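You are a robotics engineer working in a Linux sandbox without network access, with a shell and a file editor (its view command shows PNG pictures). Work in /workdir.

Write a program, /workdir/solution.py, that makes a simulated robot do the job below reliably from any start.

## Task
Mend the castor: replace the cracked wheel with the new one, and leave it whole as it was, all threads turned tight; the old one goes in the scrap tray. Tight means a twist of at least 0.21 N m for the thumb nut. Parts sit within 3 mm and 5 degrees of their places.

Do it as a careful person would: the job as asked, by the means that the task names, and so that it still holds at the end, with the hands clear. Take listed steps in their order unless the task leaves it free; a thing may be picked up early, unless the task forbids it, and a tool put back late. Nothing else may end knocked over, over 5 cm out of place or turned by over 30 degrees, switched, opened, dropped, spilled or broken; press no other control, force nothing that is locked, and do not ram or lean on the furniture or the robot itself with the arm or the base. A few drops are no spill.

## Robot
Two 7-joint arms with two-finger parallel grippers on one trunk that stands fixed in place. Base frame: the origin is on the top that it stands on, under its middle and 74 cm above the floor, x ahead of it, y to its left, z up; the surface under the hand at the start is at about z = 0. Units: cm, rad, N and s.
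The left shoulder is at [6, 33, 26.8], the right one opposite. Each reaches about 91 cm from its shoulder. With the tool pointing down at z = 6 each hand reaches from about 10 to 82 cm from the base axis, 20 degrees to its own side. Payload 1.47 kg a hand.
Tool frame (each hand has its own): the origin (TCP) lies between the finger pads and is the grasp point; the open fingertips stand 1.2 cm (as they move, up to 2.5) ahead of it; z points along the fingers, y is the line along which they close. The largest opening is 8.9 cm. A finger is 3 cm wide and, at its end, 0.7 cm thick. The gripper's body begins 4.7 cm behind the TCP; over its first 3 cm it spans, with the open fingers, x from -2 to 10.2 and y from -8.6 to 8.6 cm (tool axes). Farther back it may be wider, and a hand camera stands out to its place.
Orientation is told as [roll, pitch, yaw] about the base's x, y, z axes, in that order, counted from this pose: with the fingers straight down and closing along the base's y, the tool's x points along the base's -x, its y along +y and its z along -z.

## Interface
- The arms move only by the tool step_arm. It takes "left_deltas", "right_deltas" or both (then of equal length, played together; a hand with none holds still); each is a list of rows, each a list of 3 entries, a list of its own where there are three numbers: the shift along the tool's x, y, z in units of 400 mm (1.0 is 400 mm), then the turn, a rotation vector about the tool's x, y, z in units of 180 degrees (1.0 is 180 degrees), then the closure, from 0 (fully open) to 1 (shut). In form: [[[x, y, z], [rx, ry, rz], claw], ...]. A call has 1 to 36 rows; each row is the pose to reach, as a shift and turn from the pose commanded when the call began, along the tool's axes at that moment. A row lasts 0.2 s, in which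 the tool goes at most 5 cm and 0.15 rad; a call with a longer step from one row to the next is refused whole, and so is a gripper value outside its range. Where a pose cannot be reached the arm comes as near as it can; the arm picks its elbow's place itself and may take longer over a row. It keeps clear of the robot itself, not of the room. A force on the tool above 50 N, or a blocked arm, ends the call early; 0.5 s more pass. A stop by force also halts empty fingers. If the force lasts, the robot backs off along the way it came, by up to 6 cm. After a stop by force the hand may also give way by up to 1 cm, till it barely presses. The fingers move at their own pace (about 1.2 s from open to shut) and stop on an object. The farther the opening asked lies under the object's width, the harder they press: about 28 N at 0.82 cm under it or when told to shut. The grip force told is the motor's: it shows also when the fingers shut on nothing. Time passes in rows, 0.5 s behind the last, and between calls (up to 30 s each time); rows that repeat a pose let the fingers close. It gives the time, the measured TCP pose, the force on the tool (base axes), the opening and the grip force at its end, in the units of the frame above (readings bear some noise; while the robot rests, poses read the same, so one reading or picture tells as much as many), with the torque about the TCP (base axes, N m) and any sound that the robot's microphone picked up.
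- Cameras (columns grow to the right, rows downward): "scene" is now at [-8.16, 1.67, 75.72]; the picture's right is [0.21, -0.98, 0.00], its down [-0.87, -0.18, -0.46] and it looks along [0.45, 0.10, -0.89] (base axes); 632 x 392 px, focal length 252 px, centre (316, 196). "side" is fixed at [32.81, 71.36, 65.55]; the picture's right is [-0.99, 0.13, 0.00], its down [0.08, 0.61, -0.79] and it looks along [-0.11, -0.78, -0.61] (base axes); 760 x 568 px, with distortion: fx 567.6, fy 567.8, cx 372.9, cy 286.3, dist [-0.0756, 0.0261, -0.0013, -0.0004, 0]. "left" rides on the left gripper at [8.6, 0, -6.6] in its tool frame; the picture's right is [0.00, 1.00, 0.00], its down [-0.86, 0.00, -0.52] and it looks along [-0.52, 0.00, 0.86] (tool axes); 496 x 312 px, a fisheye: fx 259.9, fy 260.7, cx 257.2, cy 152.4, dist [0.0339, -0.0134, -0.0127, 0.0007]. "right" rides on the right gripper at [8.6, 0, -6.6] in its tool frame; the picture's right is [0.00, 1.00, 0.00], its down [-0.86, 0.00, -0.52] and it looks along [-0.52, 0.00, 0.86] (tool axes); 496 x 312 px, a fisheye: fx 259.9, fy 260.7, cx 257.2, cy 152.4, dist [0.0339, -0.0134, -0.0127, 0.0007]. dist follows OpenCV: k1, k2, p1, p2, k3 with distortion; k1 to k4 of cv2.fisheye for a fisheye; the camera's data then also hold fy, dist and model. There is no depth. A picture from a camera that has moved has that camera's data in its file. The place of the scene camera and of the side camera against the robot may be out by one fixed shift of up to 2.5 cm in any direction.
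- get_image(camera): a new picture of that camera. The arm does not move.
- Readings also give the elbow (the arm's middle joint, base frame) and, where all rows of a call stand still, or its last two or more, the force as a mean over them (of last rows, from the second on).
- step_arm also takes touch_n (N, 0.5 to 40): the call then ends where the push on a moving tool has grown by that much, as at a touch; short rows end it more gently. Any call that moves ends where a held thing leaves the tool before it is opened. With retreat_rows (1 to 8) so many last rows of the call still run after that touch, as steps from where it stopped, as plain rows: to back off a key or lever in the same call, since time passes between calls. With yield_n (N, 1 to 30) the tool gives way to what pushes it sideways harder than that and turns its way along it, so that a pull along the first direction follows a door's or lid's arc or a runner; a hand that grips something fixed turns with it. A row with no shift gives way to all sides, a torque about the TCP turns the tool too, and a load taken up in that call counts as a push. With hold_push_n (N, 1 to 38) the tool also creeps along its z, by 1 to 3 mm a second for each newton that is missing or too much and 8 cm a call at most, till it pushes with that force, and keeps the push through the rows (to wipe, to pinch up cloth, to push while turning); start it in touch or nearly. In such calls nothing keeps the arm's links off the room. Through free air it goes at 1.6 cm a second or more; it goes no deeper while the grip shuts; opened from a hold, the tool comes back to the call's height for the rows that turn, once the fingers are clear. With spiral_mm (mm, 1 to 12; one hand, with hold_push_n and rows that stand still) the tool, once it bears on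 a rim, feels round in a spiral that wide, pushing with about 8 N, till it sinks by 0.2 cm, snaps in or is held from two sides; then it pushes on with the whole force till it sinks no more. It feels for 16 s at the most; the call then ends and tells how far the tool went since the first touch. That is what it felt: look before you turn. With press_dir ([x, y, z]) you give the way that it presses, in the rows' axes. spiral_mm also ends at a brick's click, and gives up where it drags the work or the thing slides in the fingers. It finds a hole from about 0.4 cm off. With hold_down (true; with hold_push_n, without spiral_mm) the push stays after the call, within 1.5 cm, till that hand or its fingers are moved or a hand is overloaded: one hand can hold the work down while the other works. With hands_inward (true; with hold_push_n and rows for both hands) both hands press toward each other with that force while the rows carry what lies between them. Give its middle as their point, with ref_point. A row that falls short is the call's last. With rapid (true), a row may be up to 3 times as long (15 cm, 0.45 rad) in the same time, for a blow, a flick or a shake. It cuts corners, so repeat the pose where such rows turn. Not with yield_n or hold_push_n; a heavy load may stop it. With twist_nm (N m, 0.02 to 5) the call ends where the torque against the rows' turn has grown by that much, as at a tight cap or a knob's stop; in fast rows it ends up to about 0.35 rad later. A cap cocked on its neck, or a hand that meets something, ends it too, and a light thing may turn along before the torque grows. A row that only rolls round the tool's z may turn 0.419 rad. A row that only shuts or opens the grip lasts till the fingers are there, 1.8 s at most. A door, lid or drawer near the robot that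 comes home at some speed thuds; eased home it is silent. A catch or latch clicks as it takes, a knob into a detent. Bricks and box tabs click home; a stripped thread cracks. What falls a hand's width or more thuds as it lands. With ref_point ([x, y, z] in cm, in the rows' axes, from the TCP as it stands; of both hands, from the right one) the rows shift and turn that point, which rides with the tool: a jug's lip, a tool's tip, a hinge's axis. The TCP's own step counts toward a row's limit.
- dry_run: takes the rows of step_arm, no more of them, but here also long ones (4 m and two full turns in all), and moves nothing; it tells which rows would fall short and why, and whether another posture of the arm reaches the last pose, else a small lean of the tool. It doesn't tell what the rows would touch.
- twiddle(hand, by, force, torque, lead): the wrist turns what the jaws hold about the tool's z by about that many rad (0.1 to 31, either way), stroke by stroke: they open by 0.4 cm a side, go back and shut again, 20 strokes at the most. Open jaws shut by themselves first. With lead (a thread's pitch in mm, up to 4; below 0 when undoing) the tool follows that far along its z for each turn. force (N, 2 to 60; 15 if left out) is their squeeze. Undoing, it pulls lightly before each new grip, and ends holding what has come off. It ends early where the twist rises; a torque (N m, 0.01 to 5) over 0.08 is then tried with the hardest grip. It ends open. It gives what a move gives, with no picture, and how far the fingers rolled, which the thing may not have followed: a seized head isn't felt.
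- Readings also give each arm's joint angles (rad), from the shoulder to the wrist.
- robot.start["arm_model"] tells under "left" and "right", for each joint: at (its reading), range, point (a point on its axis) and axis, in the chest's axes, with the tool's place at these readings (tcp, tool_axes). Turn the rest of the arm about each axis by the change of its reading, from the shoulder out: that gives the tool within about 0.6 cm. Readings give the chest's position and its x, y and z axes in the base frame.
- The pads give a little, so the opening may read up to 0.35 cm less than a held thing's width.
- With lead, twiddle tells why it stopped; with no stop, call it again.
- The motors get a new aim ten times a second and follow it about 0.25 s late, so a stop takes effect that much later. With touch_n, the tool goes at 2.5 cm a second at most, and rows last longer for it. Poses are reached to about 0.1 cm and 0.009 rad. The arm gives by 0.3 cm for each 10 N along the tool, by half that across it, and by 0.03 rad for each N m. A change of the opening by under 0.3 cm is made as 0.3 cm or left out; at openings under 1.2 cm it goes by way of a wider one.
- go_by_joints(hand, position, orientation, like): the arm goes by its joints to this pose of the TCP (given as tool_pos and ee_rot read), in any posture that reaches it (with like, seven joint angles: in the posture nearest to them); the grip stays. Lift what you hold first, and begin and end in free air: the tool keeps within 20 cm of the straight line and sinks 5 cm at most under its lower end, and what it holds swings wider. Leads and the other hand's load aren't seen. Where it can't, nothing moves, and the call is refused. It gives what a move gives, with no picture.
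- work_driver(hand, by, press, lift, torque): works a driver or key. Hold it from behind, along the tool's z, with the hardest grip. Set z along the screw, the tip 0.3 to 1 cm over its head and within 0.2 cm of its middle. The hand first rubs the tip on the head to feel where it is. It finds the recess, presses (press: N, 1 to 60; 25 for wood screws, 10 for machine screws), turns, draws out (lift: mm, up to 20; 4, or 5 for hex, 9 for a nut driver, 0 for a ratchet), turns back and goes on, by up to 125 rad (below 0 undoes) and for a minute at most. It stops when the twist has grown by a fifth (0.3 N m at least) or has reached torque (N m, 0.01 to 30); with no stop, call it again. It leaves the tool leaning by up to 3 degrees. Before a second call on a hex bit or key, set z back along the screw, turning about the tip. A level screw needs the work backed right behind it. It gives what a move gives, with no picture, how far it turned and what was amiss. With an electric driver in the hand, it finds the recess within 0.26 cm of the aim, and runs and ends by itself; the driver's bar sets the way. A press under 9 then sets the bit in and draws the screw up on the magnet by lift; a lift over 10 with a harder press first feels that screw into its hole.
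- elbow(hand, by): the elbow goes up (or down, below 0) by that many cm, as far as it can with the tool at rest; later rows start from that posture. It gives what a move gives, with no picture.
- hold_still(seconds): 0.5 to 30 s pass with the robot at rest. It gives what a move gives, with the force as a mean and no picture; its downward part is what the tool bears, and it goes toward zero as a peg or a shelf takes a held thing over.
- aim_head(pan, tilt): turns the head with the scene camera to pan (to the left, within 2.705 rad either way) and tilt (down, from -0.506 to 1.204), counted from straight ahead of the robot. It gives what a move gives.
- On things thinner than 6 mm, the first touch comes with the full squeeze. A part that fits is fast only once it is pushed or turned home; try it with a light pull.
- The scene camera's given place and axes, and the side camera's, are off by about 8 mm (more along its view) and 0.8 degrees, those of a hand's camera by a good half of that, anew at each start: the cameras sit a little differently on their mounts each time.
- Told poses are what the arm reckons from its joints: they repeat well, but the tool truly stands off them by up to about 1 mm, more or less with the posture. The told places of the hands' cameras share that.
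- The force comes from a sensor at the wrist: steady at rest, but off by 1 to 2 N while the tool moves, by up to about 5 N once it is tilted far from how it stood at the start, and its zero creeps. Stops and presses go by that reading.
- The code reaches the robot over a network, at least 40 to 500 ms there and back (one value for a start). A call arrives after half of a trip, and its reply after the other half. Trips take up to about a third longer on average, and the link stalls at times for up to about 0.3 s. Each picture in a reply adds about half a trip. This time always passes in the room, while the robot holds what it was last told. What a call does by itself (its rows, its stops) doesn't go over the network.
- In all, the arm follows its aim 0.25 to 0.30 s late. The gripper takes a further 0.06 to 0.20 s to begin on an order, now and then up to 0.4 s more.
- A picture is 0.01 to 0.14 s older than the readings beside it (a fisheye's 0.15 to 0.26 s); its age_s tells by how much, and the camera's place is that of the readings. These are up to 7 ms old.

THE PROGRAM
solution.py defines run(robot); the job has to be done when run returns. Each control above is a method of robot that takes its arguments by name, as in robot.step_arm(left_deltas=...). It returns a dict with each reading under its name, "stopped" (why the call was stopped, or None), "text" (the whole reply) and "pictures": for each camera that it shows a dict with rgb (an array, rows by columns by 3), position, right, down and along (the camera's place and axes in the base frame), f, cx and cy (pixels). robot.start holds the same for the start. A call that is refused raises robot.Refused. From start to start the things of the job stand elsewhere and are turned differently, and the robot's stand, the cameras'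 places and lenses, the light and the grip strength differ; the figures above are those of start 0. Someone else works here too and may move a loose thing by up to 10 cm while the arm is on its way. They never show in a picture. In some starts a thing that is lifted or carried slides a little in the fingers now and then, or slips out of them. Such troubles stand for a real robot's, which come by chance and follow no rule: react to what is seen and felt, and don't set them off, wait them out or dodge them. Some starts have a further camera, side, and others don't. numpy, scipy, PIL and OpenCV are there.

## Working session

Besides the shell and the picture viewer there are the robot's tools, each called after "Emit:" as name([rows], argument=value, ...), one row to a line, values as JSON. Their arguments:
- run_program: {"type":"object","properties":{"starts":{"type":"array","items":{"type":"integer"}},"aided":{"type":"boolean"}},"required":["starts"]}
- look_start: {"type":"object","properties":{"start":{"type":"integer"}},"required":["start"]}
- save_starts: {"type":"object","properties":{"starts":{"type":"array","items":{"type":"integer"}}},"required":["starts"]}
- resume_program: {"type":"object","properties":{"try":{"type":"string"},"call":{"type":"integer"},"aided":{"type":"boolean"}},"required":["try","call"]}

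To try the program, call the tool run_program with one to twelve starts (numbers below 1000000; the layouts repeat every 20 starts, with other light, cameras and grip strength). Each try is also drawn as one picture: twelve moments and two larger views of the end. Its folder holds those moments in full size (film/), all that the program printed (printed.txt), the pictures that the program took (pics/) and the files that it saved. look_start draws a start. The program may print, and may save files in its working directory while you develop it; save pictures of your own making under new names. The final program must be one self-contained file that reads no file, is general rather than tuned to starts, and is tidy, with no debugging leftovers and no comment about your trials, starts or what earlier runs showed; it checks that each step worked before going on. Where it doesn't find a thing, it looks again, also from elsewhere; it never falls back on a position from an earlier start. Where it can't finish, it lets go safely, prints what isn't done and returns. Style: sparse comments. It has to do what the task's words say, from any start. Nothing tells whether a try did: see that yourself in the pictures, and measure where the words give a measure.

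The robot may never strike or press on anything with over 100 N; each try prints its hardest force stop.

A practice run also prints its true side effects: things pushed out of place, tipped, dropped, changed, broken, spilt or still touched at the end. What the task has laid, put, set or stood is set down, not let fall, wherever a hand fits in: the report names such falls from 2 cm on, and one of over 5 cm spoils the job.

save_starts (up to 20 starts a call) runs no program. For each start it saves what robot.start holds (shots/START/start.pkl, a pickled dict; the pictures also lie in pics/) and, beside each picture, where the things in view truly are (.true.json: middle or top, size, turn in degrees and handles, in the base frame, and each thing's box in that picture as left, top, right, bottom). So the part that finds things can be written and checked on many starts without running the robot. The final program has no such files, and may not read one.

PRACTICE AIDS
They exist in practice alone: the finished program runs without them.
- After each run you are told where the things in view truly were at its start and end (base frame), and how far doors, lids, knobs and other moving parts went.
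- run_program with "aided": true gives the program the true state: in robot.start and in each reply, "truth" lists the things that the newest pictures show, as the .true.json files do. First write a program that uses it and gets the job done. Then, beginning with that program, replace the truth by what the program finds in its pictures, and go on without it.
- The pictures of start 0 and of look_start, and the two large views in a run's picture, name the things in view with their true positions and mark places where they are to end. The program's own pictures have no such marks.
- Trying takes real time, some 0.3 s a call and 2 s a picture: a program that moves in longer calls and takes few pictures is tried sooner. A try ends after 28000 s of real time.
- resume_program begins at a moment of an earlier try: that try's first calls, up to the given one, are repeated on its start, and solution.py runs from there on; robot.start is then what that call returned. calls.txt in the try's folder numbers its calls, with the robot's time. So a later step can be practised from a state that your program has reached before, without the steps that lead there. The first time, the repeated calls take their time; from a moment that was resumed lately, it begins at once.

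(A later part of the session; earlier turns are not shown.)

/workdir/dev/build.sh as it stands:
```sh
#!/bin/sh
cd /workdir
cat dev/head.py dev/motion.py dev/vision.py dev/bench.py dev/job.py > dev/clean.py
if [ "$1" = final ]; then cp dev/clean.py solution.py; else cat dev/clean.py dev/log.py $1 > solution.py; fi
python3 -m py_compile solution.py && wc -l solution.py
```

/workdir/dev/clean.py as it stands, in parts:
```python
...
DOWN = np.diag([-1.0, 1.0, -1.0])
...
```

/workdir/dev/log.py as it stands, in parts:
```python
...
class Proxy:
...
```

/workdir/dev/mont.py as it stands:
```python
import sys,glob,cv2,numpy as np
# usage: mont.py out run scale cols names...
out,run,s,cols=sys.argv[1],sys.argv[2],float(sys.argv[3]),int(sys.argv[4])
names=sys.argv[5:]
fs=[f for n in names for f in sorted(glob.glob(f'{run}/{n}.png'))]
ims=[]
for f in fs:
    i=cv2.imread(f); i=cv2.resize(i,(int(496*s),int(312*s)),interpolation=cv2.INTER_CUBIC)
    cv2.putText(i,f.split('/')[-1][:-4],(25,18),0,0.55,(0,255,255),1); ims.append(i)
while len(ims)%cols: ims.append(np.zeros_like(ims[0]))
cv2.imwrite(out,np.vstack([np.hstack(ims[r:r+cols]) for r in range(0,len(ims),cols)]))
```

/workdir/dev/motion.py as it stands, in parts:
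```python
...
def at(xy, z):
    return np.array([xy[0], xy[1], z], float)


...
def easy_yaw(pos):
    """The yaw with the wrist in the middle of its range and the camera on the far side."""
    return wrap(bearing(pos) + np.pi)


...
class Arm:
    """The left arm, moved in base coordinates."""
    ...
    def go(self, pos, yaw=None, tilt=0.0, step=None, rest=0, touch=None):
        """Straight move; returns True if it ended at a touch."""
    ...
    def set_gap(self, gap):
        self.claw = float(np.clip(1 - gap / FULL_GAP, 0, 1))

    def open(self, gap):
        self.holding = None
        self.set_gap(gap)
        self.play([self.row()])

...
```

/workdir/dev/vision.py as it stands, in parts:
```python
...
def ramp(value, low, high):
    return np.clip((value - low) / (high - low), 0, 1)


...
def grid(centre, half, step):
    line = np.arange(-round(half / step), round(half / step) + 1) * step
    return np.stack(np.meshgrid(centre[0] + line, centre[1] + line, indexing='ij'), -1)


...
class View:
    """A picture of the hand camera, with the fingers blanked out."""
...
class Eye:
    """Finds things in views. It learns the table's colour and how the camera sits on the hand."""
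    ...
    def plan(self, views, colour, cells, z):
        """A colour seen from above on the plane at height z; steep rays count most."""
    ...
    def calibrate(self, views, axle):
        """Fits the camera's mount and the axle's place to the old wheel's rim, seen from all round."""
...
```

```bash
cd /workdir && cat > dev/ev.sh <<'E'
#!/bin/sh
# events of a run: slips, stops, moves
for d in /workdir/runs/$1_start*; do echo "== $(basename $d): $(tail -1 $d/printed.txt | cut -c1-70)"; grep -n "left the tool\|^!\|REFUSED\|out of reach, appr\|thud\|crack\b\|spiral\|Error" $d/log.txt | grep -v "^[0-9]*:!!" | sed -e 's/ r=\[[^]]*\]//' -e 's/; the commanded pose[^T]*/ /' -e 's/ Mz=[^ ]*//' | cut -c1-${2:-260}; done
E
chmod +x dev/ev.sh; dev/ev.sh 015; echo; tail -11 runs/015_start1/log.txt | cut -c1-230; grep "find" runs/015_start6/log.txt;  grep "cap_look" runs/015_start{0,11,5}/log.txt
```

```text
== 015_start0: Stopped: the cap is not to be found. Not done: press on the cap.
175:  [117] t=220 n=21 p=[45.13, 10.79, 22.94] F=[0.4, 0.2, -0.1] gap=0.0 j7=0.367  heard: thud | stopped in row 16 (left hand): the held thing left the tool T:thumb nut[43.9, 9.0, 1.3]t0y-121.0
206:  [135] t=244 n=11 p=[46.72, 12.88, 17.5] F=[0.2, 0.2, 0.2] gap=0.0 j7=0.223  heard: thud | stopped in row 6 (left hand): the held thing left the tool T:thumb nut[45.5, 11.3, 0.9]t0y-165.0
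292:  [184] t=336 n=21 p=[32.89, -4.93, 12.99] F=[-0.1, -0.9, 0.2] gap=0.75 j7=-0.592 {'touch_n': 12} stopped in row 8 (left hand): the held thing left the tool T:cracked wheel[32.9, -4.9, 7.2]t0y-91.0
616:! press_cap Trouble('the cap is not to be found')
== 015_start1: Stopped: the nut does not take the thread. Not done: tighten the nut; 
378:! screw_on Trouble('the nut does not take the thread')
== 015_start11: Stopped: the cap is not to be found. Not done: press on the cap.
279:  [178] t=333 n=4 p=[27.9, -9.87, 10.22] F=[2.2, -0.2, 5.9] gap=3.17 j7=-0.513 {'hold_push_n': 8, 'spiral_mm': 5} the left tool went since the first touch: [-0.1, 0.03, -0.04] T:new wheel[27.8, -9.9, 7.2]t0y61.0
523:! press_cap Trouble('the cap is not to be found')
== 015_start14: Stopped: a pose is out of reach. Not done: fit the new wheel; fit the 
261:  [166] t=287 n=5 p=[13.23, -17.54, 23.15] F=[0.2, -0.1, 0.2] gap=5.6 j7=0.96  left hand out of reach, approached as far as the arm can: row 3 (row 3: the arm would meet the other arm; short by 0.0 cm and 0.14 rad)
262:  [167] t=288 n=9 p=[13.23, -17.54, 23.15] F=[0.1, 0.1, 0.1] gap=5.6 j7=0.962  left hand out of reach, approached as far as the arm can: row 1 (row 1: the arm would meet the other arm; short by 1.8 cm and 0.052 rad)
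265:! fit Trouble('a pose is out of reach')
== 015_start15: Stopped: the nut does not take the thread. Not done: tighten the nut; 
374:! screw_on Trouble('the nut does not take the thread')
== 015_start2: Stopped: the nut does not take the thread. Not done: tighten the nut; 
280:  [179] t=340 n=4 p=[27.84, -4.91, 10.2] F=[12.1, 2.0, 5.1] gap=3.4 j7=-0.546 {'hold_push_n': 8, 'spiral_mm': 5} the left tool went since the first touch: [-0.09, 0.01, -0.06] T:new wheel[27.9, -4.9, 7.2]t0y-144.0
380:! screw_on Trouble('the nut does not take the thread')
== 015_start4: Stopped: the nut is not to be found. Not done: undo the nut; take off 
74:  [48] t=78 n=9 p=[32.94, -7.98, 17.02] F=[0.0, -0.6, 0.1] gap=0.0 j7=-0.667  heard: thud | stopped in row 1 (left hand): the held thing left the tool T:axle cap[35.3, -4.0, 1.1]t105y-135.0
115:  [72] t=107 n=8 p=[27.26, -10.1, 13.33] F=[-0.1, 0.1, 0.2] gap=0.0 j7=-1.597  stopped in row 6 (left hand): the held thing left the tool T:axle cap[24.2, -19.1, 0.9]t90y5.0
276:  [176] t=287 n=8 p=[32.91, 10.14, 16.63] F=[-0.6, 0.0, 0.4] gap=0.0 j7=2.642 {'touch_n': 12} stopped in row 8 (left hand): the held thing left the tool T:thumb nut[32.9, 10.1, 11.6]t0y-39.0
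323:! park Trouble('the nut is not to be found')
== 015_start5: The castor is mended.
== 015_start6: Stopped: the castor, the new wheel or the tray is not to be seen. Not 
32:! look_round Trouble('the castor, the new wheel or the tray is not to be seen')
== 015_start7: Stopped: the nut does not take the thread. Not done: tighten the nut; 
339:  [218] t=405 n=4 p=[27.85, 5.02, 11.59] F=[-0.4, 0.6, 1.3] gap=4.82 j7=-0.768 {'hold_push_n': 8, 'spiral_mm': 5} the left tool went since the first touch: [-0.09, -0.06, 0.0] | stopped in row 4 (left hand): it sank and bears again, or is held from two sid
382:  [244] t=452 n=4 p=[27.91, 5.13, 13.6] F=[-0.1, 0.6, 1.1] gap=2.95 j7=-0.969 {'hold_push_n': 8, 'spiral_mm': 5} the left tool went since the first touch: [-0.01, -0.01, -0.05] | stopped in row 4 (left hand): it sank and bears again, or is held from two si
399:! screw_on Trouble('the nut does not take the thread')

  [234] t=445 n=23 p=[32.92, -4.97, 13.56] r=[0.002, 0.0, -0.73] F=[-0.6, -0.8, 0.4] Mz=0.03 gap=2.76 j7=-2.436 {'twist_nm': 0.14}  T:thumb nut[32.9, -4.9, 11.5]t0y-109.0
  [235] t=446 n=2 p=[32.9, -4.98, 13.56] r=[0.002, 0.0, -1.14] F=[-0.6, 0.0, 0.5] Mz=0.02 gap=2.76 j7=-2.786 {'twist_nm': 0.14} 
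## held_fast
  [236] t=448 n=3 p=[32.9, -4.98, 13.56] r=[0.002, 0.0, -1.14] F=[-0.1, -0.5, 0.4] Mz=-0.02 gap=2.76 j7=-2.784  
  [237] t=449 n=3 p=[32.9, -4.98, 13.56] r=[0.002, 0.0, -1.138] F=[0.9, -2.3, 0.4] Mz=-0.02 gap=2.76 j7=-2.784  
  [238] t=450 n=3 p=[32.9, -4.98, 13.56] r=[0.002, 0.0, -1.138] F=[0.2, 0.2, 0.5] Mz=-0.01 gap=2.76 j7=-2.784  
== held_fast -> False
! screw_on Trouble('the nut does not take the thread')
# clear_away
  [239] t=452 n=1 p=[32.9, -4.98, 13.55] r=[0.002, 0.0, -1.138] F=[0.4, -0.3, 0.3] Mz=0.01 gap=5.33 j7=-2.784  
  [240] t=454 n=6 p=[33.0, -4.95, 33.99] r=[-0.005, 0.002, -1.138] F=[0.4, -0.2, 0.2] Mz=0.01 gap=5.33 j7=-2.899  
== find castor_look -> ([31.85  4.46],0.54)
== find wheel_look -> ([ 35.73 -17.11],0.61)
== find_tray (38,0) -> ([33.2 33.6],1.57,0.73)
== find castor_look -> ([32.05  4.3 ],0.49)
== find wheel_look -> ([ 37.15 -17.29],0.59)
== find_tray (38,0) -> ([34.4 33.6],1.57,0.64)
runs/015_start0/log.txt:===== find cap_look -> ([38.82 10.79],1.20)
runs/015_start0/log.txt:===== find cap_look -> ([50.88  8.27],1.11)
runs/015_start0/log.txt:===== find cap_look -> ([38.81 10.8 ],1.18)
runs/015_start0/log.txt:===== find cap_look -> ([50.88  8.09],0.89)
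runs/015_start0/log.txt:===== find cap_look -> ([38.71 10.71],1.20)
runs/015_start0/log.txt:===== find cap_look -> ([50.85  8.29],1.13)
runs/015_start0/log.txt:===== find cap_look -> ([38.83 10.81],1.21)
runs/015_start0/log.txt:===== find cap_look -> ([50.83  8.12],0.94)
runs/015_start0/log.txt:===== find cap_look -> ([38.81 10.79],1.23)
runs/015_start0/log.txt:===== find cap_look -> ([50.87  8.31],1.09)
runs/015_start0/log.txt:===== find cap_look -> ([38.9  10.83],1.20)
runs/015_start11/log.txt:===== find cap_look -> ([34.02  1.74],0.81)
runs/015_start11/log.txt:===== find cap_look -> ([33.3  -6.81],0.60)
runs/015_start11/log.txt:===== find cap_look -> ([45.92  6.31],0.71)
runs/015_start11/log.txt:===== find cap_look -> ([34.04  2.26],0.84)
runs/015_start11/log.txt:===== find cap_look -> ([33.29 -6.87],0.59)
runs/015_start11/log.txt:===== find cap_look -> ([45.88  6.35],0.79)
runs/015_start11/log.txt:===== find cap_look -> ([34.11  2.52],0.84)
runs/015_start11/log.txt:===== find cap_look -> ([45.89  6.19],0.72)
runs/015_start11/log.txt:===== find cap_look -> ([34.12  2.37],0.84)
runs/015_start5/log.txt:===== find cap_look -> ([ 27.87 -21.93],0.80)
runs/015_start5/log.txt:==== find cap_look -> ([ 27.89 -21.94],0.73)
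```

```bash
cd /workdir && cat > dev/held.py <<'E'
import re,sys,numpy as np
# in-hand offsets of the held part, from an aided log
for d in sys.argv[1:]:
    print('==',d); T={}; last=None
    for l in open(d+'/log.txt'):
        for m in re.finditer(r'T:([a-z ]+)\[([^\]]*)\]t(\d+)',l): T[m[1]]=(np.array(eval(m[2])),int(m[3]))
        m=re.search(r'\[(\d+)\] t=(\d+) n=(\d+) p=(\[[^\]]*\]).*gap=([\d.]+)',l)
        if not m: continue
        p=np.array(eval(m[4])); g=float(m[5])
        for n,w,h in (('axle cap',1.8,1.9),('thumb nut',2.87,2.0),('thread guard',4.98,1.97),('cracked wheel',3.33,3.05),('new wheel',3.33,3.05)):
            if n in T and abs(g-w)<0.3 and np.linalg.norm(p-T[n][0]-[0,0,h])<2.0 and 'T:'+n in l:
                o=T[n][0]+[0,0,h]-p
                if last is None or last[0]!=n or np.abs(o-last[1]).max()>0.17 or abs(T[n][1]-last[2])>2:
                    print(f'  [{m[1]}] t={m[2]} {n} z={p[2]} off',o.round(2),'tilt',T[n][1]); last=(n,o,T[n][1])
        if 'held thing left' in l: print(f'  [{m[1]}] t={m[2]} SLIP')
E
python3 dev/held.py runs/015_start{0,4,7,11,2}; sed -n '60,76p' runs/015_start4/log.txt | cut -c1-250
```

```text
== runs/015_start0
  [40] t=73 axle cap z=15.47 off [ 0.02  0.14 -0.07] tilt 0
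  [55] t=109 thumb nut z=13.02 off [-0.02  0.09 -0.02] tilt 0
  [117] t=220 SLIP
  [135] t=244 SLIP
  [171] t=303 thread guard z=16.3 off [ 0.02 -0.03 -0.03] tilt 0
  [183] t=334 cracked wheel z=10.31 off [ 0.03 -0.04 -0.06] tilt 0
  [184] t=336 SLIP
  [217] t=394 new wheel z=4.88 off [ 0.05  0.08 -0.03] tilt 0
  [240] t=436 thread guard z=2.49 off [-0.14  0.06 -0.02] tilt 0
  [248] t=448 thread guard z=2.4 off [0.03 0.05 0.07] tilt 0
  [278] t=501 thumb nut z=23.06 off [ 0.03  0.04 -0.06] tilt 0
== runs/015_start4
  [43] t=71 axle cap z=15.53 off [ 0.    0.01 -0.03] tilt 0
  [48] t=78 SLIP
  [66] t=97 axle cap z=2.87 off [ 0.03  0.   -0.07] tilt 90
  [72] t=107 SLIP
  [100] t=147 axle cap z=2.81 off [ 0.11 -0.35 -0.01] tilt 90
  [104] t=155 axle cap z=2.82 off [-0.12 -0.02 -0.02] tilt 90
  [115] t=183 thumb nut z=13.07 off [-0.02 -0.03 -0.07] tilt 0
  [176] t=287 SLIP
== runs/015_start7
  [35] t=63 axle cap z=14.69 off [ 0.01 -0.06  0.01] tilt 1
  [55] t=102 thumb nut z=12.96 off [-0.02 -0.08  0.04] tilt 0
  [144] t=256 thread guard z=16.3 off [ 0.06 -0.04  0.07] tilt 1
  [157] t=289 cracked wheel z=18.68 off [-0.01  0.01 -0.03] tilt 1
  [176] t=319 new wheel z=4.87 off [-0.05 -0.15 -0.02] tilt 0
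  [204] t=371 thread guard z=2.44 off [0.06 0.11 0.03] tilt 0
  [230] t=420 thumb nut z=2.77 off [ 0.01 -0.05  0.03] tilt 0
== runs/015_start11
  [43] t=69 axle cap z=15.61 off [-0.08 -0.04 -0.01] tilt 0
  [57] t=99 thumb nut z=12.99 off [-0.06 -0.07  0.01] tilt 0
  [121] t=203 thumb nut z=17.58 off [ 0.02 -0.07 -0.18] tilt 0
  [129] t=221 thread guard z=11.65 off [ 0.   -0.07 -0.08] tilt 0
  [143] t=257 cracked wheel z=18.7 off [-0.04 -0.06 -0.05] tilt 1
  [169] t=298 new wheel z=19.54 off [-0.07 -0.05  0.01] tilt 0
  [200] t=361 thread guard z=2.45 off [0.02 0.   0.02] tilt 0
  [228] t=405 thumb nut z=2.83 off [ 0.02  0.01 -0.03] tilt 0
== runs/015_start2
  [40] t=66 axle cap z=15.24 off [0.04 0.02 0.06] tilt 0
  [53] t=97 thumb nut z=12.96 off [-0.01  0.04  0.04] tilt 0
  [105] t=179 thumb nut z=13.67 off [-0.02  0.06 -0.17] tilt 0
  [131] t=230 thread guard z=11.6 off [-0.05  0.03 -0.03] tilt 1
  [144] t=259 cracked wheel z=10.24 off [0.06 0.02 0.01] tilt 0
  [169] t=302 new wheel z=4.86 off [ 0.01  0.03 -0.01] tilt 0
  [198] t=368 thread guard z=17.16 off [ 0.03  0.06 -0.09] tilt 0
  [220] t=402 thumb nut z=2.87 off [ 0.    0.02 -0.07] tilt 0
  [36] t=62 n=3 p=[32.93, 10.11, 14.7] r=[-0.002, 0.005, 1.845] F=[3.6, -0.8, 0.7] Mz=0.01 gap=1.8 j7=-0.37  
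  [37] t=64 n=3 p=[32.93, 10.11, 14.7] r=[-0.002, 0.005, 1.845] F=[4.6, -1.9, -2.0] Mz=0.0 gap=1.8 j7=-0.37  
  [38] t=65 n=3 p=[32.92, 10.11, 14.7] r=[-0.002, 0.005, 1.845] F=[5.3, -3.0, -4.4] Mz=0.01 gap=1.8 j7=-0.37  
  [39] t=66 n=3 p=[32.92, 10.11, 14.7] r=[-0.002, 0.005, 1.845] F=[6.4, -3.5, -7.0] Mz=0.01 gap=1.8 j7=-0.368  
  [40] t=67 n=3 p=[32.92, 10.11, 14.7] r=[-0.002, 0.005, 1.845] F=[7.3, -4.9, -9.5] Mz=0.01 gap=1.8 j7=-0.368  
  [41] t=69 n=3 p=[32.92, 10.11, 14.7] r=[-0.002, 0.007, 1.845] F=[8.3, -5.7, -11.6] Mz=0.03 gap=1.8 j7=-0.368  
  [42] t=70 n=3 p=[32.92, 10.12, 14.71] r=[-0.002, 0.005, 1.845] F=[9.0, -6.6, -13.8] Mz=0.02 gap=1.8 j7=-0.368  
  [43] t=71 n=3 p=[32.8, 10.09, 15.53] r=[0.0, 0.004, 1.843] F=[0.6, 0.3, 1.3] Mz=0.01 gap=1.8 j7=-0.365  heard: pop T:axle cap[32.8, 10.1, 13.6]t0y-91.0
  [44] t=73 n=3 p=[32.81, 10.09, 15.52] r=[0.0, 0.004, 1.843] F=[0.7, 0.4, 1.5] Mz=0.0 gap=1.8 j7=-0.365  
#### lift_off cap
  [45] t=74 n=3 p=[32.97, 10.07, 16.61] r=[0.0, -0.004, 1.843] F=[-0.1, -0.2, 0.4] Mz=0.01 gap=1.8 j7=-0.365 {'touch_n': 12}  T:axle cap[33.0, 10.1, 14.7]t0y-91.0
### set_down cap [33. -8.] 0.00
  [46] t=75 n=1 p=[33.01, 10.12, 17.5] r=[0.0, -0.004, 1.843] F=[0.1, -0.1, 0.4] Mz=0.0 gap=1.8 j7=-0.363   T:axle cap[33.0, 10.1, 15.6]t0y-91.0
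  [47] t=78 n=10 p=[32.96, -7.99, 17.51] r=[0.002, 0.002, 1.559] F=[-0.1, 0.1, 0.3] Mz=0.02 gap=1.76 j7=-0.663   T:axle cap[33.0, -7.9, 8.9]t23y-101.0
  [48] t=78 n=9 p=[32.94, -7.98, 17.02] r=[0.004, 0.0, 1.559] F=[0.0, -0.6, 0.1] Mz=0.01 gap=0.0 j7=-0.667  heard: thud | stopped in row 1 (left hand): the held thing left the tool; the commanded pose is now the measured one T:axle cap[35.3, -4.0, 1.
!!! set_down Slipped('the cap left the fingers')
### after_slip cap
```

```bash
cd /workdir && grep -n "T:leaflet" runs/015_start4/log.txt | sed -e 's/ r=\[[^]]*\]//' | awk '{print substr($0,1,120) " ... " substr($0,index($0,"T:leaflet"),60)}'; python3 dev/mont.py /tmp/a.png runs/015_start4/pics 0.75 5 '0[4-9]*left' '1*left'
```

```text
2:  [1] t=1 n=0 p=[32.03, 22.48, 41.18] F=[0.1, 0.1, 0.1] Mz=0.0 gap=8.87 j7=-2.377   T:new wheel[32.2, -22.6, 1.8]t0y-1 ... T:leaflet[59.3, -2.4, 13.3]t0y-82.0 T:scrap tray[32.9, 40.1,
317:  [205] t=336 n=5 p=[64.35, -11.52, 23.34] F=[-2.2, -0.2, 3.2] Mz=0.07 gap=5.17 j7=0.742   T:leaflet[62.8, -2.8, 13. ... T:leaflet[62.8, -2.8, 13.3]t0y-83.0
325:  [207] t=338 n=1 p=[64.24, -11.54, 23.05] F=[-1.5, -0.9, 1.5] Mz=0.02 gap=7.69 j7=0.737   T:leaflet[63.1, -2.3, 13. ... T:leaflet[63.1, -2.3, 13.3]t0y-84.0
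```

View /tmp/a.png

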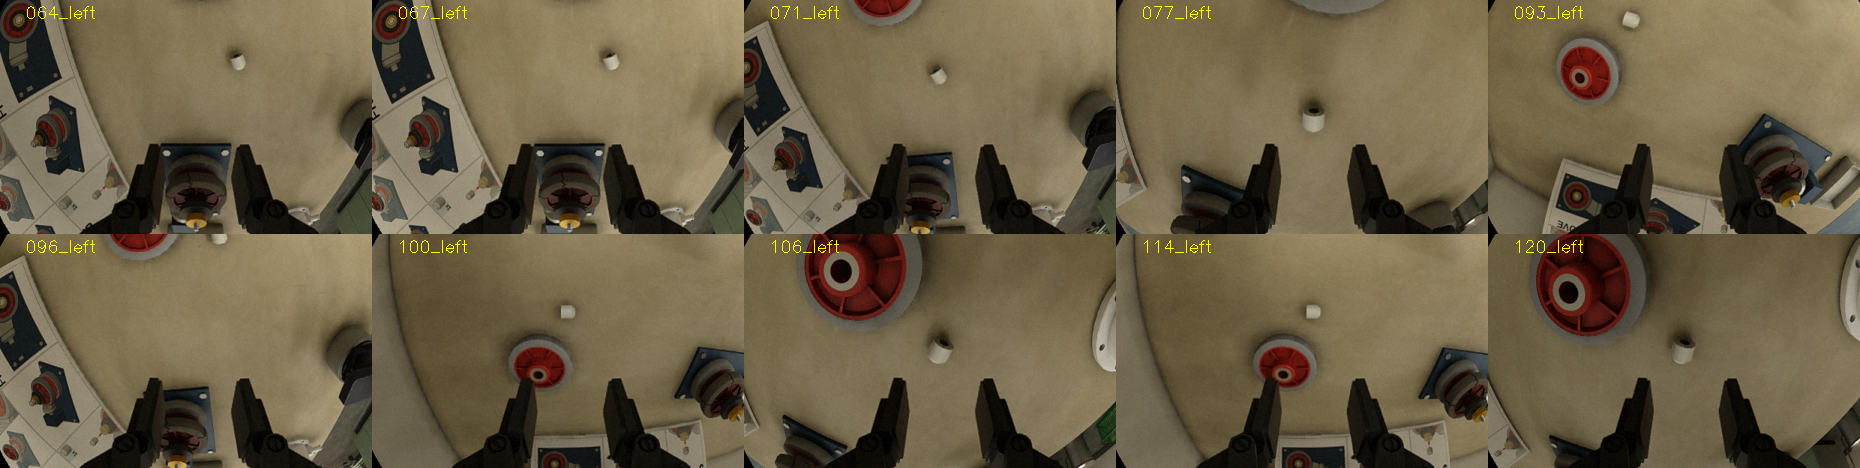

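```bash
cd /workdir && grep -n "^# find_tray\|^## find_tray" -B4 runs/015_start5/log.txt | cut -c1-150 | head; grep -n "" runs/015_start5/calls.txt | sed -n '1,3p;140,160p' | cut -c1-110
cat > dev/ex12.py <<'E'


def run(robot):
    robot = Proxy(robot); arm = Arm(robot); P = np.array([56., 36.]); yaw = easy_yaw(P)
    arm.set_gap(1.8); arm.go(at(arm.pos, 15)); arm.go(at(P, 12), yaw)
    for tilt in (-0.55, -0.45, -0.3, -0.15, 0, 0.15, 0.3, 0.5, 0.8, 1.0, 1.12, 1.25, 1.35):
        try:
            arm.go(at(P, 5), yaw, tilt); arm.go(at(P, 3.9), yaw, tilt, rest=2)
            t = arm.go(at(P, 0.5), yaw, tilt, step=0.12, touch=3)
            print(tilt, t, arm.pos, round(arm.tilt, 3), arm.gap, 'box', round(2.53 * np.cos(tilt) + 1.5 * abs(np.sin(tilt)), 2), arm.last['left_moment'], arm.last['left_joint angles'])
            arm.go(at(P, 5), yaw, tilt)
        except Trouble as e: print(tilt, e, arm.last['text'][:200])
    arm.go(at(P, 12), yaw, 0.5)
    arm.go([36, 45, 45], np.pi / 2 + np.pi / 2, 0.0, rest=2)
    for c in ('side', 'scene'):
        try: robot._r.get_image(camera=c)
        except Exception as e: print(e)
E
dev/build.sh dev/ex12.py; ls shots/5/pics
```

```text
201-  [132] t=228 n=3 p=[43.98, 21.03, 6.56] r=[-0.002, -0.001, 2.238] F=[0.0, 0.0, -0.3] Mz=-0.02 gap=7.08 j7=-0.599  
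202-=== set_down -> 0.09
203-== remove -> 0.09
204-# scrap
205:## find_tray
1:1 1.2 s step_arm
2:2 3.0 s go_by_joints
3:3 3.9 s step_arm
140:140 244.4 s step_arm
141:141 248.2 s step_arm
142:142 250.4 s step_arm
143:143 254.9 s step_arm
144:144 256.2 s step_arm
145:145 257.4 s step_arm
146:146 257.4 s dry_run
147:147 259.4 s step_arm
148:148 259.4 s get_image
149:149 259.6 s dry_run
150:150 263.2 s step_arm
151:151 263.3 s get_image
152:152 263.4 s dry_run
153:153 263.4 s dry_run
154:154 265.2 s step_arm
155:155 267.6 s step_arm
156:156 267.6 s get_image
157:157 270.4 s step_arm
158:158 271.8 s step_arm
159:159 273.0 s step_arm
160:160 275.9 s step_arm
947 solution.py
000_left.json
000_left.png
000_left.true.json
000_right.json
000_right.png
000_right.true.json
000_scene.json
000_scene.png
000_scene.true.json
000_side.json
000_side.png
000_side.true.json
```

Emit:
resume_program(try="015_start5", call=132, aided=true)

```text
start 5: the program ran to its end; ended at 294 s after 45 calls; force stops 0; side effects: none; picture: runs/016_start5/film.png
truly, at the start (base frame, cm): new wheel middle [12.0, -14.4, 1.8], turned 117.0 degrees; thread guard middle [27.9, -4.9, 9.6], turned -90.0 degrees; thumb nut middle [27.9, -4.9, 10.9], turned -90.0 degrees; axle cap middle [27.9, -4.9, 12.8], turned -90.0 degrees; cracked wheel middle [27.9, -4.9, 7.2], turned -90.0 degrees; castor scrap top [27.9, 25.1, 0.4], turned -90.0 degrees; leaflet middle [50.2, -22.9, 13.3], turned -92.0 degrees; scrap tray middle [27.9, 25.1, 2.0], turned -90.0 degrees
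truly, at the end (base frame, cm): new wheel middle [12.0, -14.4, 1.8], turned 117.0 degrees; thread guard middle [44.0, 21.1, 0.5], turned -47.0 degrees; thumb nut middle [46.1, 11.0, 0.8], turned -153.0 degrees; axle cap middle [28.1, -22.0, 0.9], turned -96.0 degrees; cracked wheel middle [27.9, -4.9, 7.2], turned -90.0 degrees; castor scrap top [27.9, 25.1, 0.4], turned -90.0 degrees
the measured one clock: 233.2
left_tool_pos: [54.52, 36.0, 6.88]
left_ee_rot: [0.007, -0.415, -3.088]
left_contact_force: [0.5, 0.2, 1.0]
left_moment: [-0.03, 0.03, -0.01]
left_finger_gap: 1.83
left_finger_force: 0.1

-0.45 stopped in row 1 (left hand): the arm was blocked (hand on something outside); the commanded pose is now the measured one clock: 234.2
left_tool_pos: [55.2, 35.92, 5.91]
left_ee_rot: [0.005, -0.442, -3.086]
left_contact_force: [0.7, 0.2, 1.1]
left_moment: [-0.03, 0.03, -0.02]
left_finger_gap: 1.83
left_finger_force: 0.0

-0.3 True [56.06 35.98  2.89] -0.296 1.83 box 2.86 [-0.03, 0.04, -0.02] [0.094, 0.604, -0.176, 1.78, 0.108, 1.065, -0.073]
-0.15 True [56.08 36.01  2.74] -0.148 1.83 box 2.73 [-0.02, 0.06, -0.01] [0.101, 0.508, -0.173, 1.958, 0.117, 0.834, -0.082]
0 True [56.02 35.98  2.54] -0.002 1.83 box 2.53 [0.01, 0.0, -0.02] [0.108, 0.435, -0.168, 2.117, 0.126, 0.6, -0.089]
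0.15 True [56.02 36.03  2.74] 0.147 1.83 box 2.73 [0.0, -0.01, -0.02] [0.099, 0.377, -0.148, 2.258, 0.15, 0.367, -0.112]
0.3 True [56.02 36.01  2.9 ] 0.301 1.83 box 2.86 [0.02, -0.04, -0.01] [0.054, 0.349, -0.086, 2.384, 0.206, 0.113, -0.164]
0.5 True [55.93 35.99  2.97] 0.499 1.83 box 2.94 [0.01, -0.14, -0.02] [-0.101, 0.372, 0.096, 2.513, 0.241, -0.248, -0.213]
0.8 True [56.01 36.    2.86] 0.8 1.83 box 2.84 [0.08, -0.24, 0.04] [-0.25, 0.564, 0.213, 2.602, 0.096, -0.817, -0.152]
1.0 True [56.   35.96  2.66] 1.0 1.83 box 2.63 [0.09, -0.29, 0.09] [-0.244, 0.761, 0.188, 2.574, 0.028, -1.183, -0.15]
1.12 stopped in row 6 (left hand): the arm was blocked (hand on something outside); the commanded pose is now the measured one clock: 285.6
left_tool_pos: [56.04, 36.03, 3.74]
left_ee_rot: [-0.014, 1.122, -3.094]
left_contact_force: [-1.2, -1.2, -1.6]
left_moment: [0.11, -0.27, 0.14]
left_finger_gap: 1.83
left_finger_force: 0
1.25 stopped in row 1 (left hand): the arm was blocked (hand on something outside); the commanded pose is now the measured one clock: 287.2
left_tool_pos: [56.05, 36.13, 5.49]
left_ee_rot: [-0.011, 1.141, -3.093]
left_contact_force: [-1.5, -1.0, -1.6]
left_moment: [0.09, -0.29, 0.1]
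left_finger_gap: 1.83
left_finger_force: 0.
1.35 stopped in row 2 (left hand): the arm was blocked (hand on something outside); the commanded pose is now the measured one clock: 288.9
left_tool_pos: [56.01, 36.22, 7.35]
left_ee_rot: [-0.003, 1.215, -3.085]
left_contact_force: [-1.5, -1.3, -1.6]
left_moment: [0.1, -0.29, 0.16]
left_finger_gap: 1.83
left_finger_force: 0.
```

```bash
cd /workdir && head -3 runs/016_start5/printed.txt | cut -c1-300; ls runs/016_start5/film runs/016_start5/pics | tr '\n' ' '
```

```text
-0.55 stopped in row 5 (left hand): the arm was blocked (hand on something outside); the commanded pose is now the measured one clock: 233.2
left_tool_pos: [54.52, 36.0, 6.88]
left_ee_rot: [0.007, -0.415, -3.088]
runs/016_start5/film: 00_0s.png 01_17s.png 02_39s.png 03_62s.png 04_83s.png 05_101s.png 06_123s.png 07_146s.png 08_174s.png 09_225s.png 10_267s.png 11_294s.png  runs/016_start5/pics: 210_side.json 210_side.png 211_scene.json 211_scene.png 
```

View /workdir/runs/016_start5/film.png

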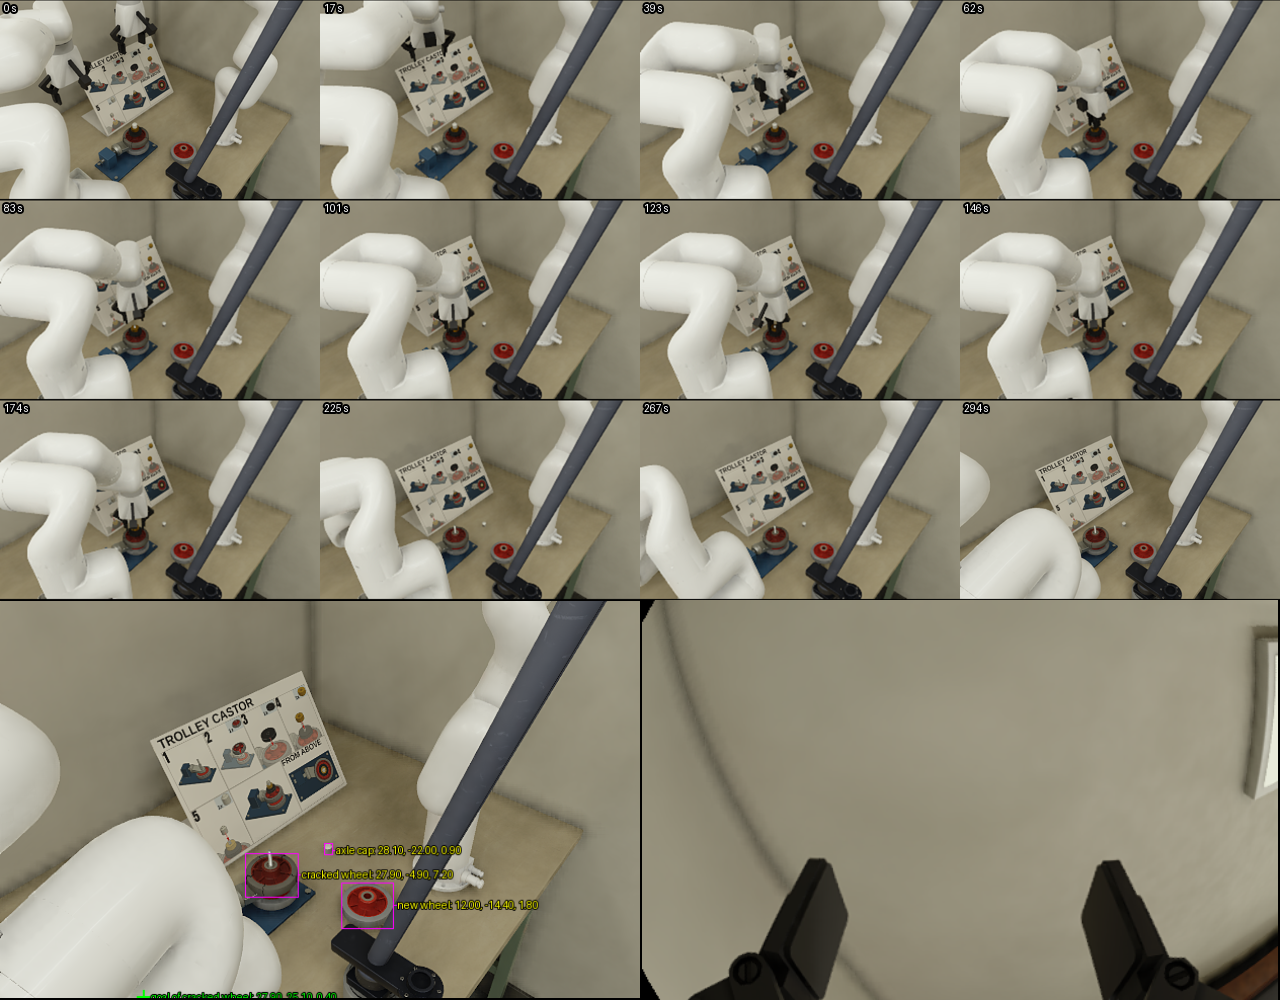

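```bash
cd /workdir && cat > dev/off.py <<'E'
import pickle,glob,sys,time,json
for _f in ('head','motion','vision','bench'): exec(open(f'/workdir/dev/{_f}.py').read())
np.set_printoptions(precision=2,suppress=True,linewidth=200)
def load(run):
    S=pickle.load(open(f'/workdir/runs/{run}/shots.pkl','rb'))
    fs=[f for f in sorted(glob.glob(f'/workdir/runs/{run}/pics/*_left.png'),key=lambda f:int(f.split('/')[-1].split('_')[0])) if not f.endswith('/000_left.png')]
    fs=fs[len(fs)-len(S):]; V=[]
    for s,f in zip(S,fs):
        s['pic']['rgb']=cv2.imread(f)[...,::-1].copy(); s['file']=f
        V.append(View(s['pic'],np.array(s['pos']),Rotation.from_euler('xyz',s['rot']).as_matrix()@DOWN,s['gap']))
        s['T']={t['name']:t for t in s['truth']}
    return S,V
def sheet(ims,cols,out='/tmp/a.png',s=1):
    ims=[(i if i.ndim==3 else np.dstack([i]*3)) for i in ims]
    while len(ims)%cols: ims.append(np.zeros_like(ims[0]))
    cv2.imwrite(out,cv2.resize(np.vstack([np.hstack(ims[r:r+cols]) for r in range(0,len(ims),cols)]),None,fx=s,fy=s,interpolation=cv2.INTER_NEAREST if s>=2 else cv2.INTER_LINEAR))
E
cat > /tmp/t7.py <<'E'
exec(open('/workdir/dev/off.py').read())
ims=[]
for s in (0,1,2,4,5,7,11,14,15):
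    S,V=load(f'015_start{s}'); eye=Eye(V[:4]); A=np.array(S[5]['T']['cracked wheel']['centre'][:2]); eye.calibrate(V[4:10],A)
    cells=grid((35,5),60,0.5)
    def seam(t):
        g=[np.hypot(*np.gradient(cv2.GaussianBlur(t[...,k],(0,0),1))) for k in (1,2)]
        return ramp(3*g[0]+g[1],0.025,0.05)
    c=eye.plan(V[:4],lambda t:t[...,1],cells,0)[0]; e=eye.plan(V[:4],seam,cells,0)[0]
    im=cv2.applyColorMap(np.clip(c*700+100,0,255).astype('u1'),cv2.COLORMAP_TURBO); im=(im*(1-e[...,None])).astype('u1')
    ims.append(im[::-1,::-1][20:200])
sheet(ims,3,s=2.5)
E
python3 /tmp/t7.py
```

```text
(no output)
```

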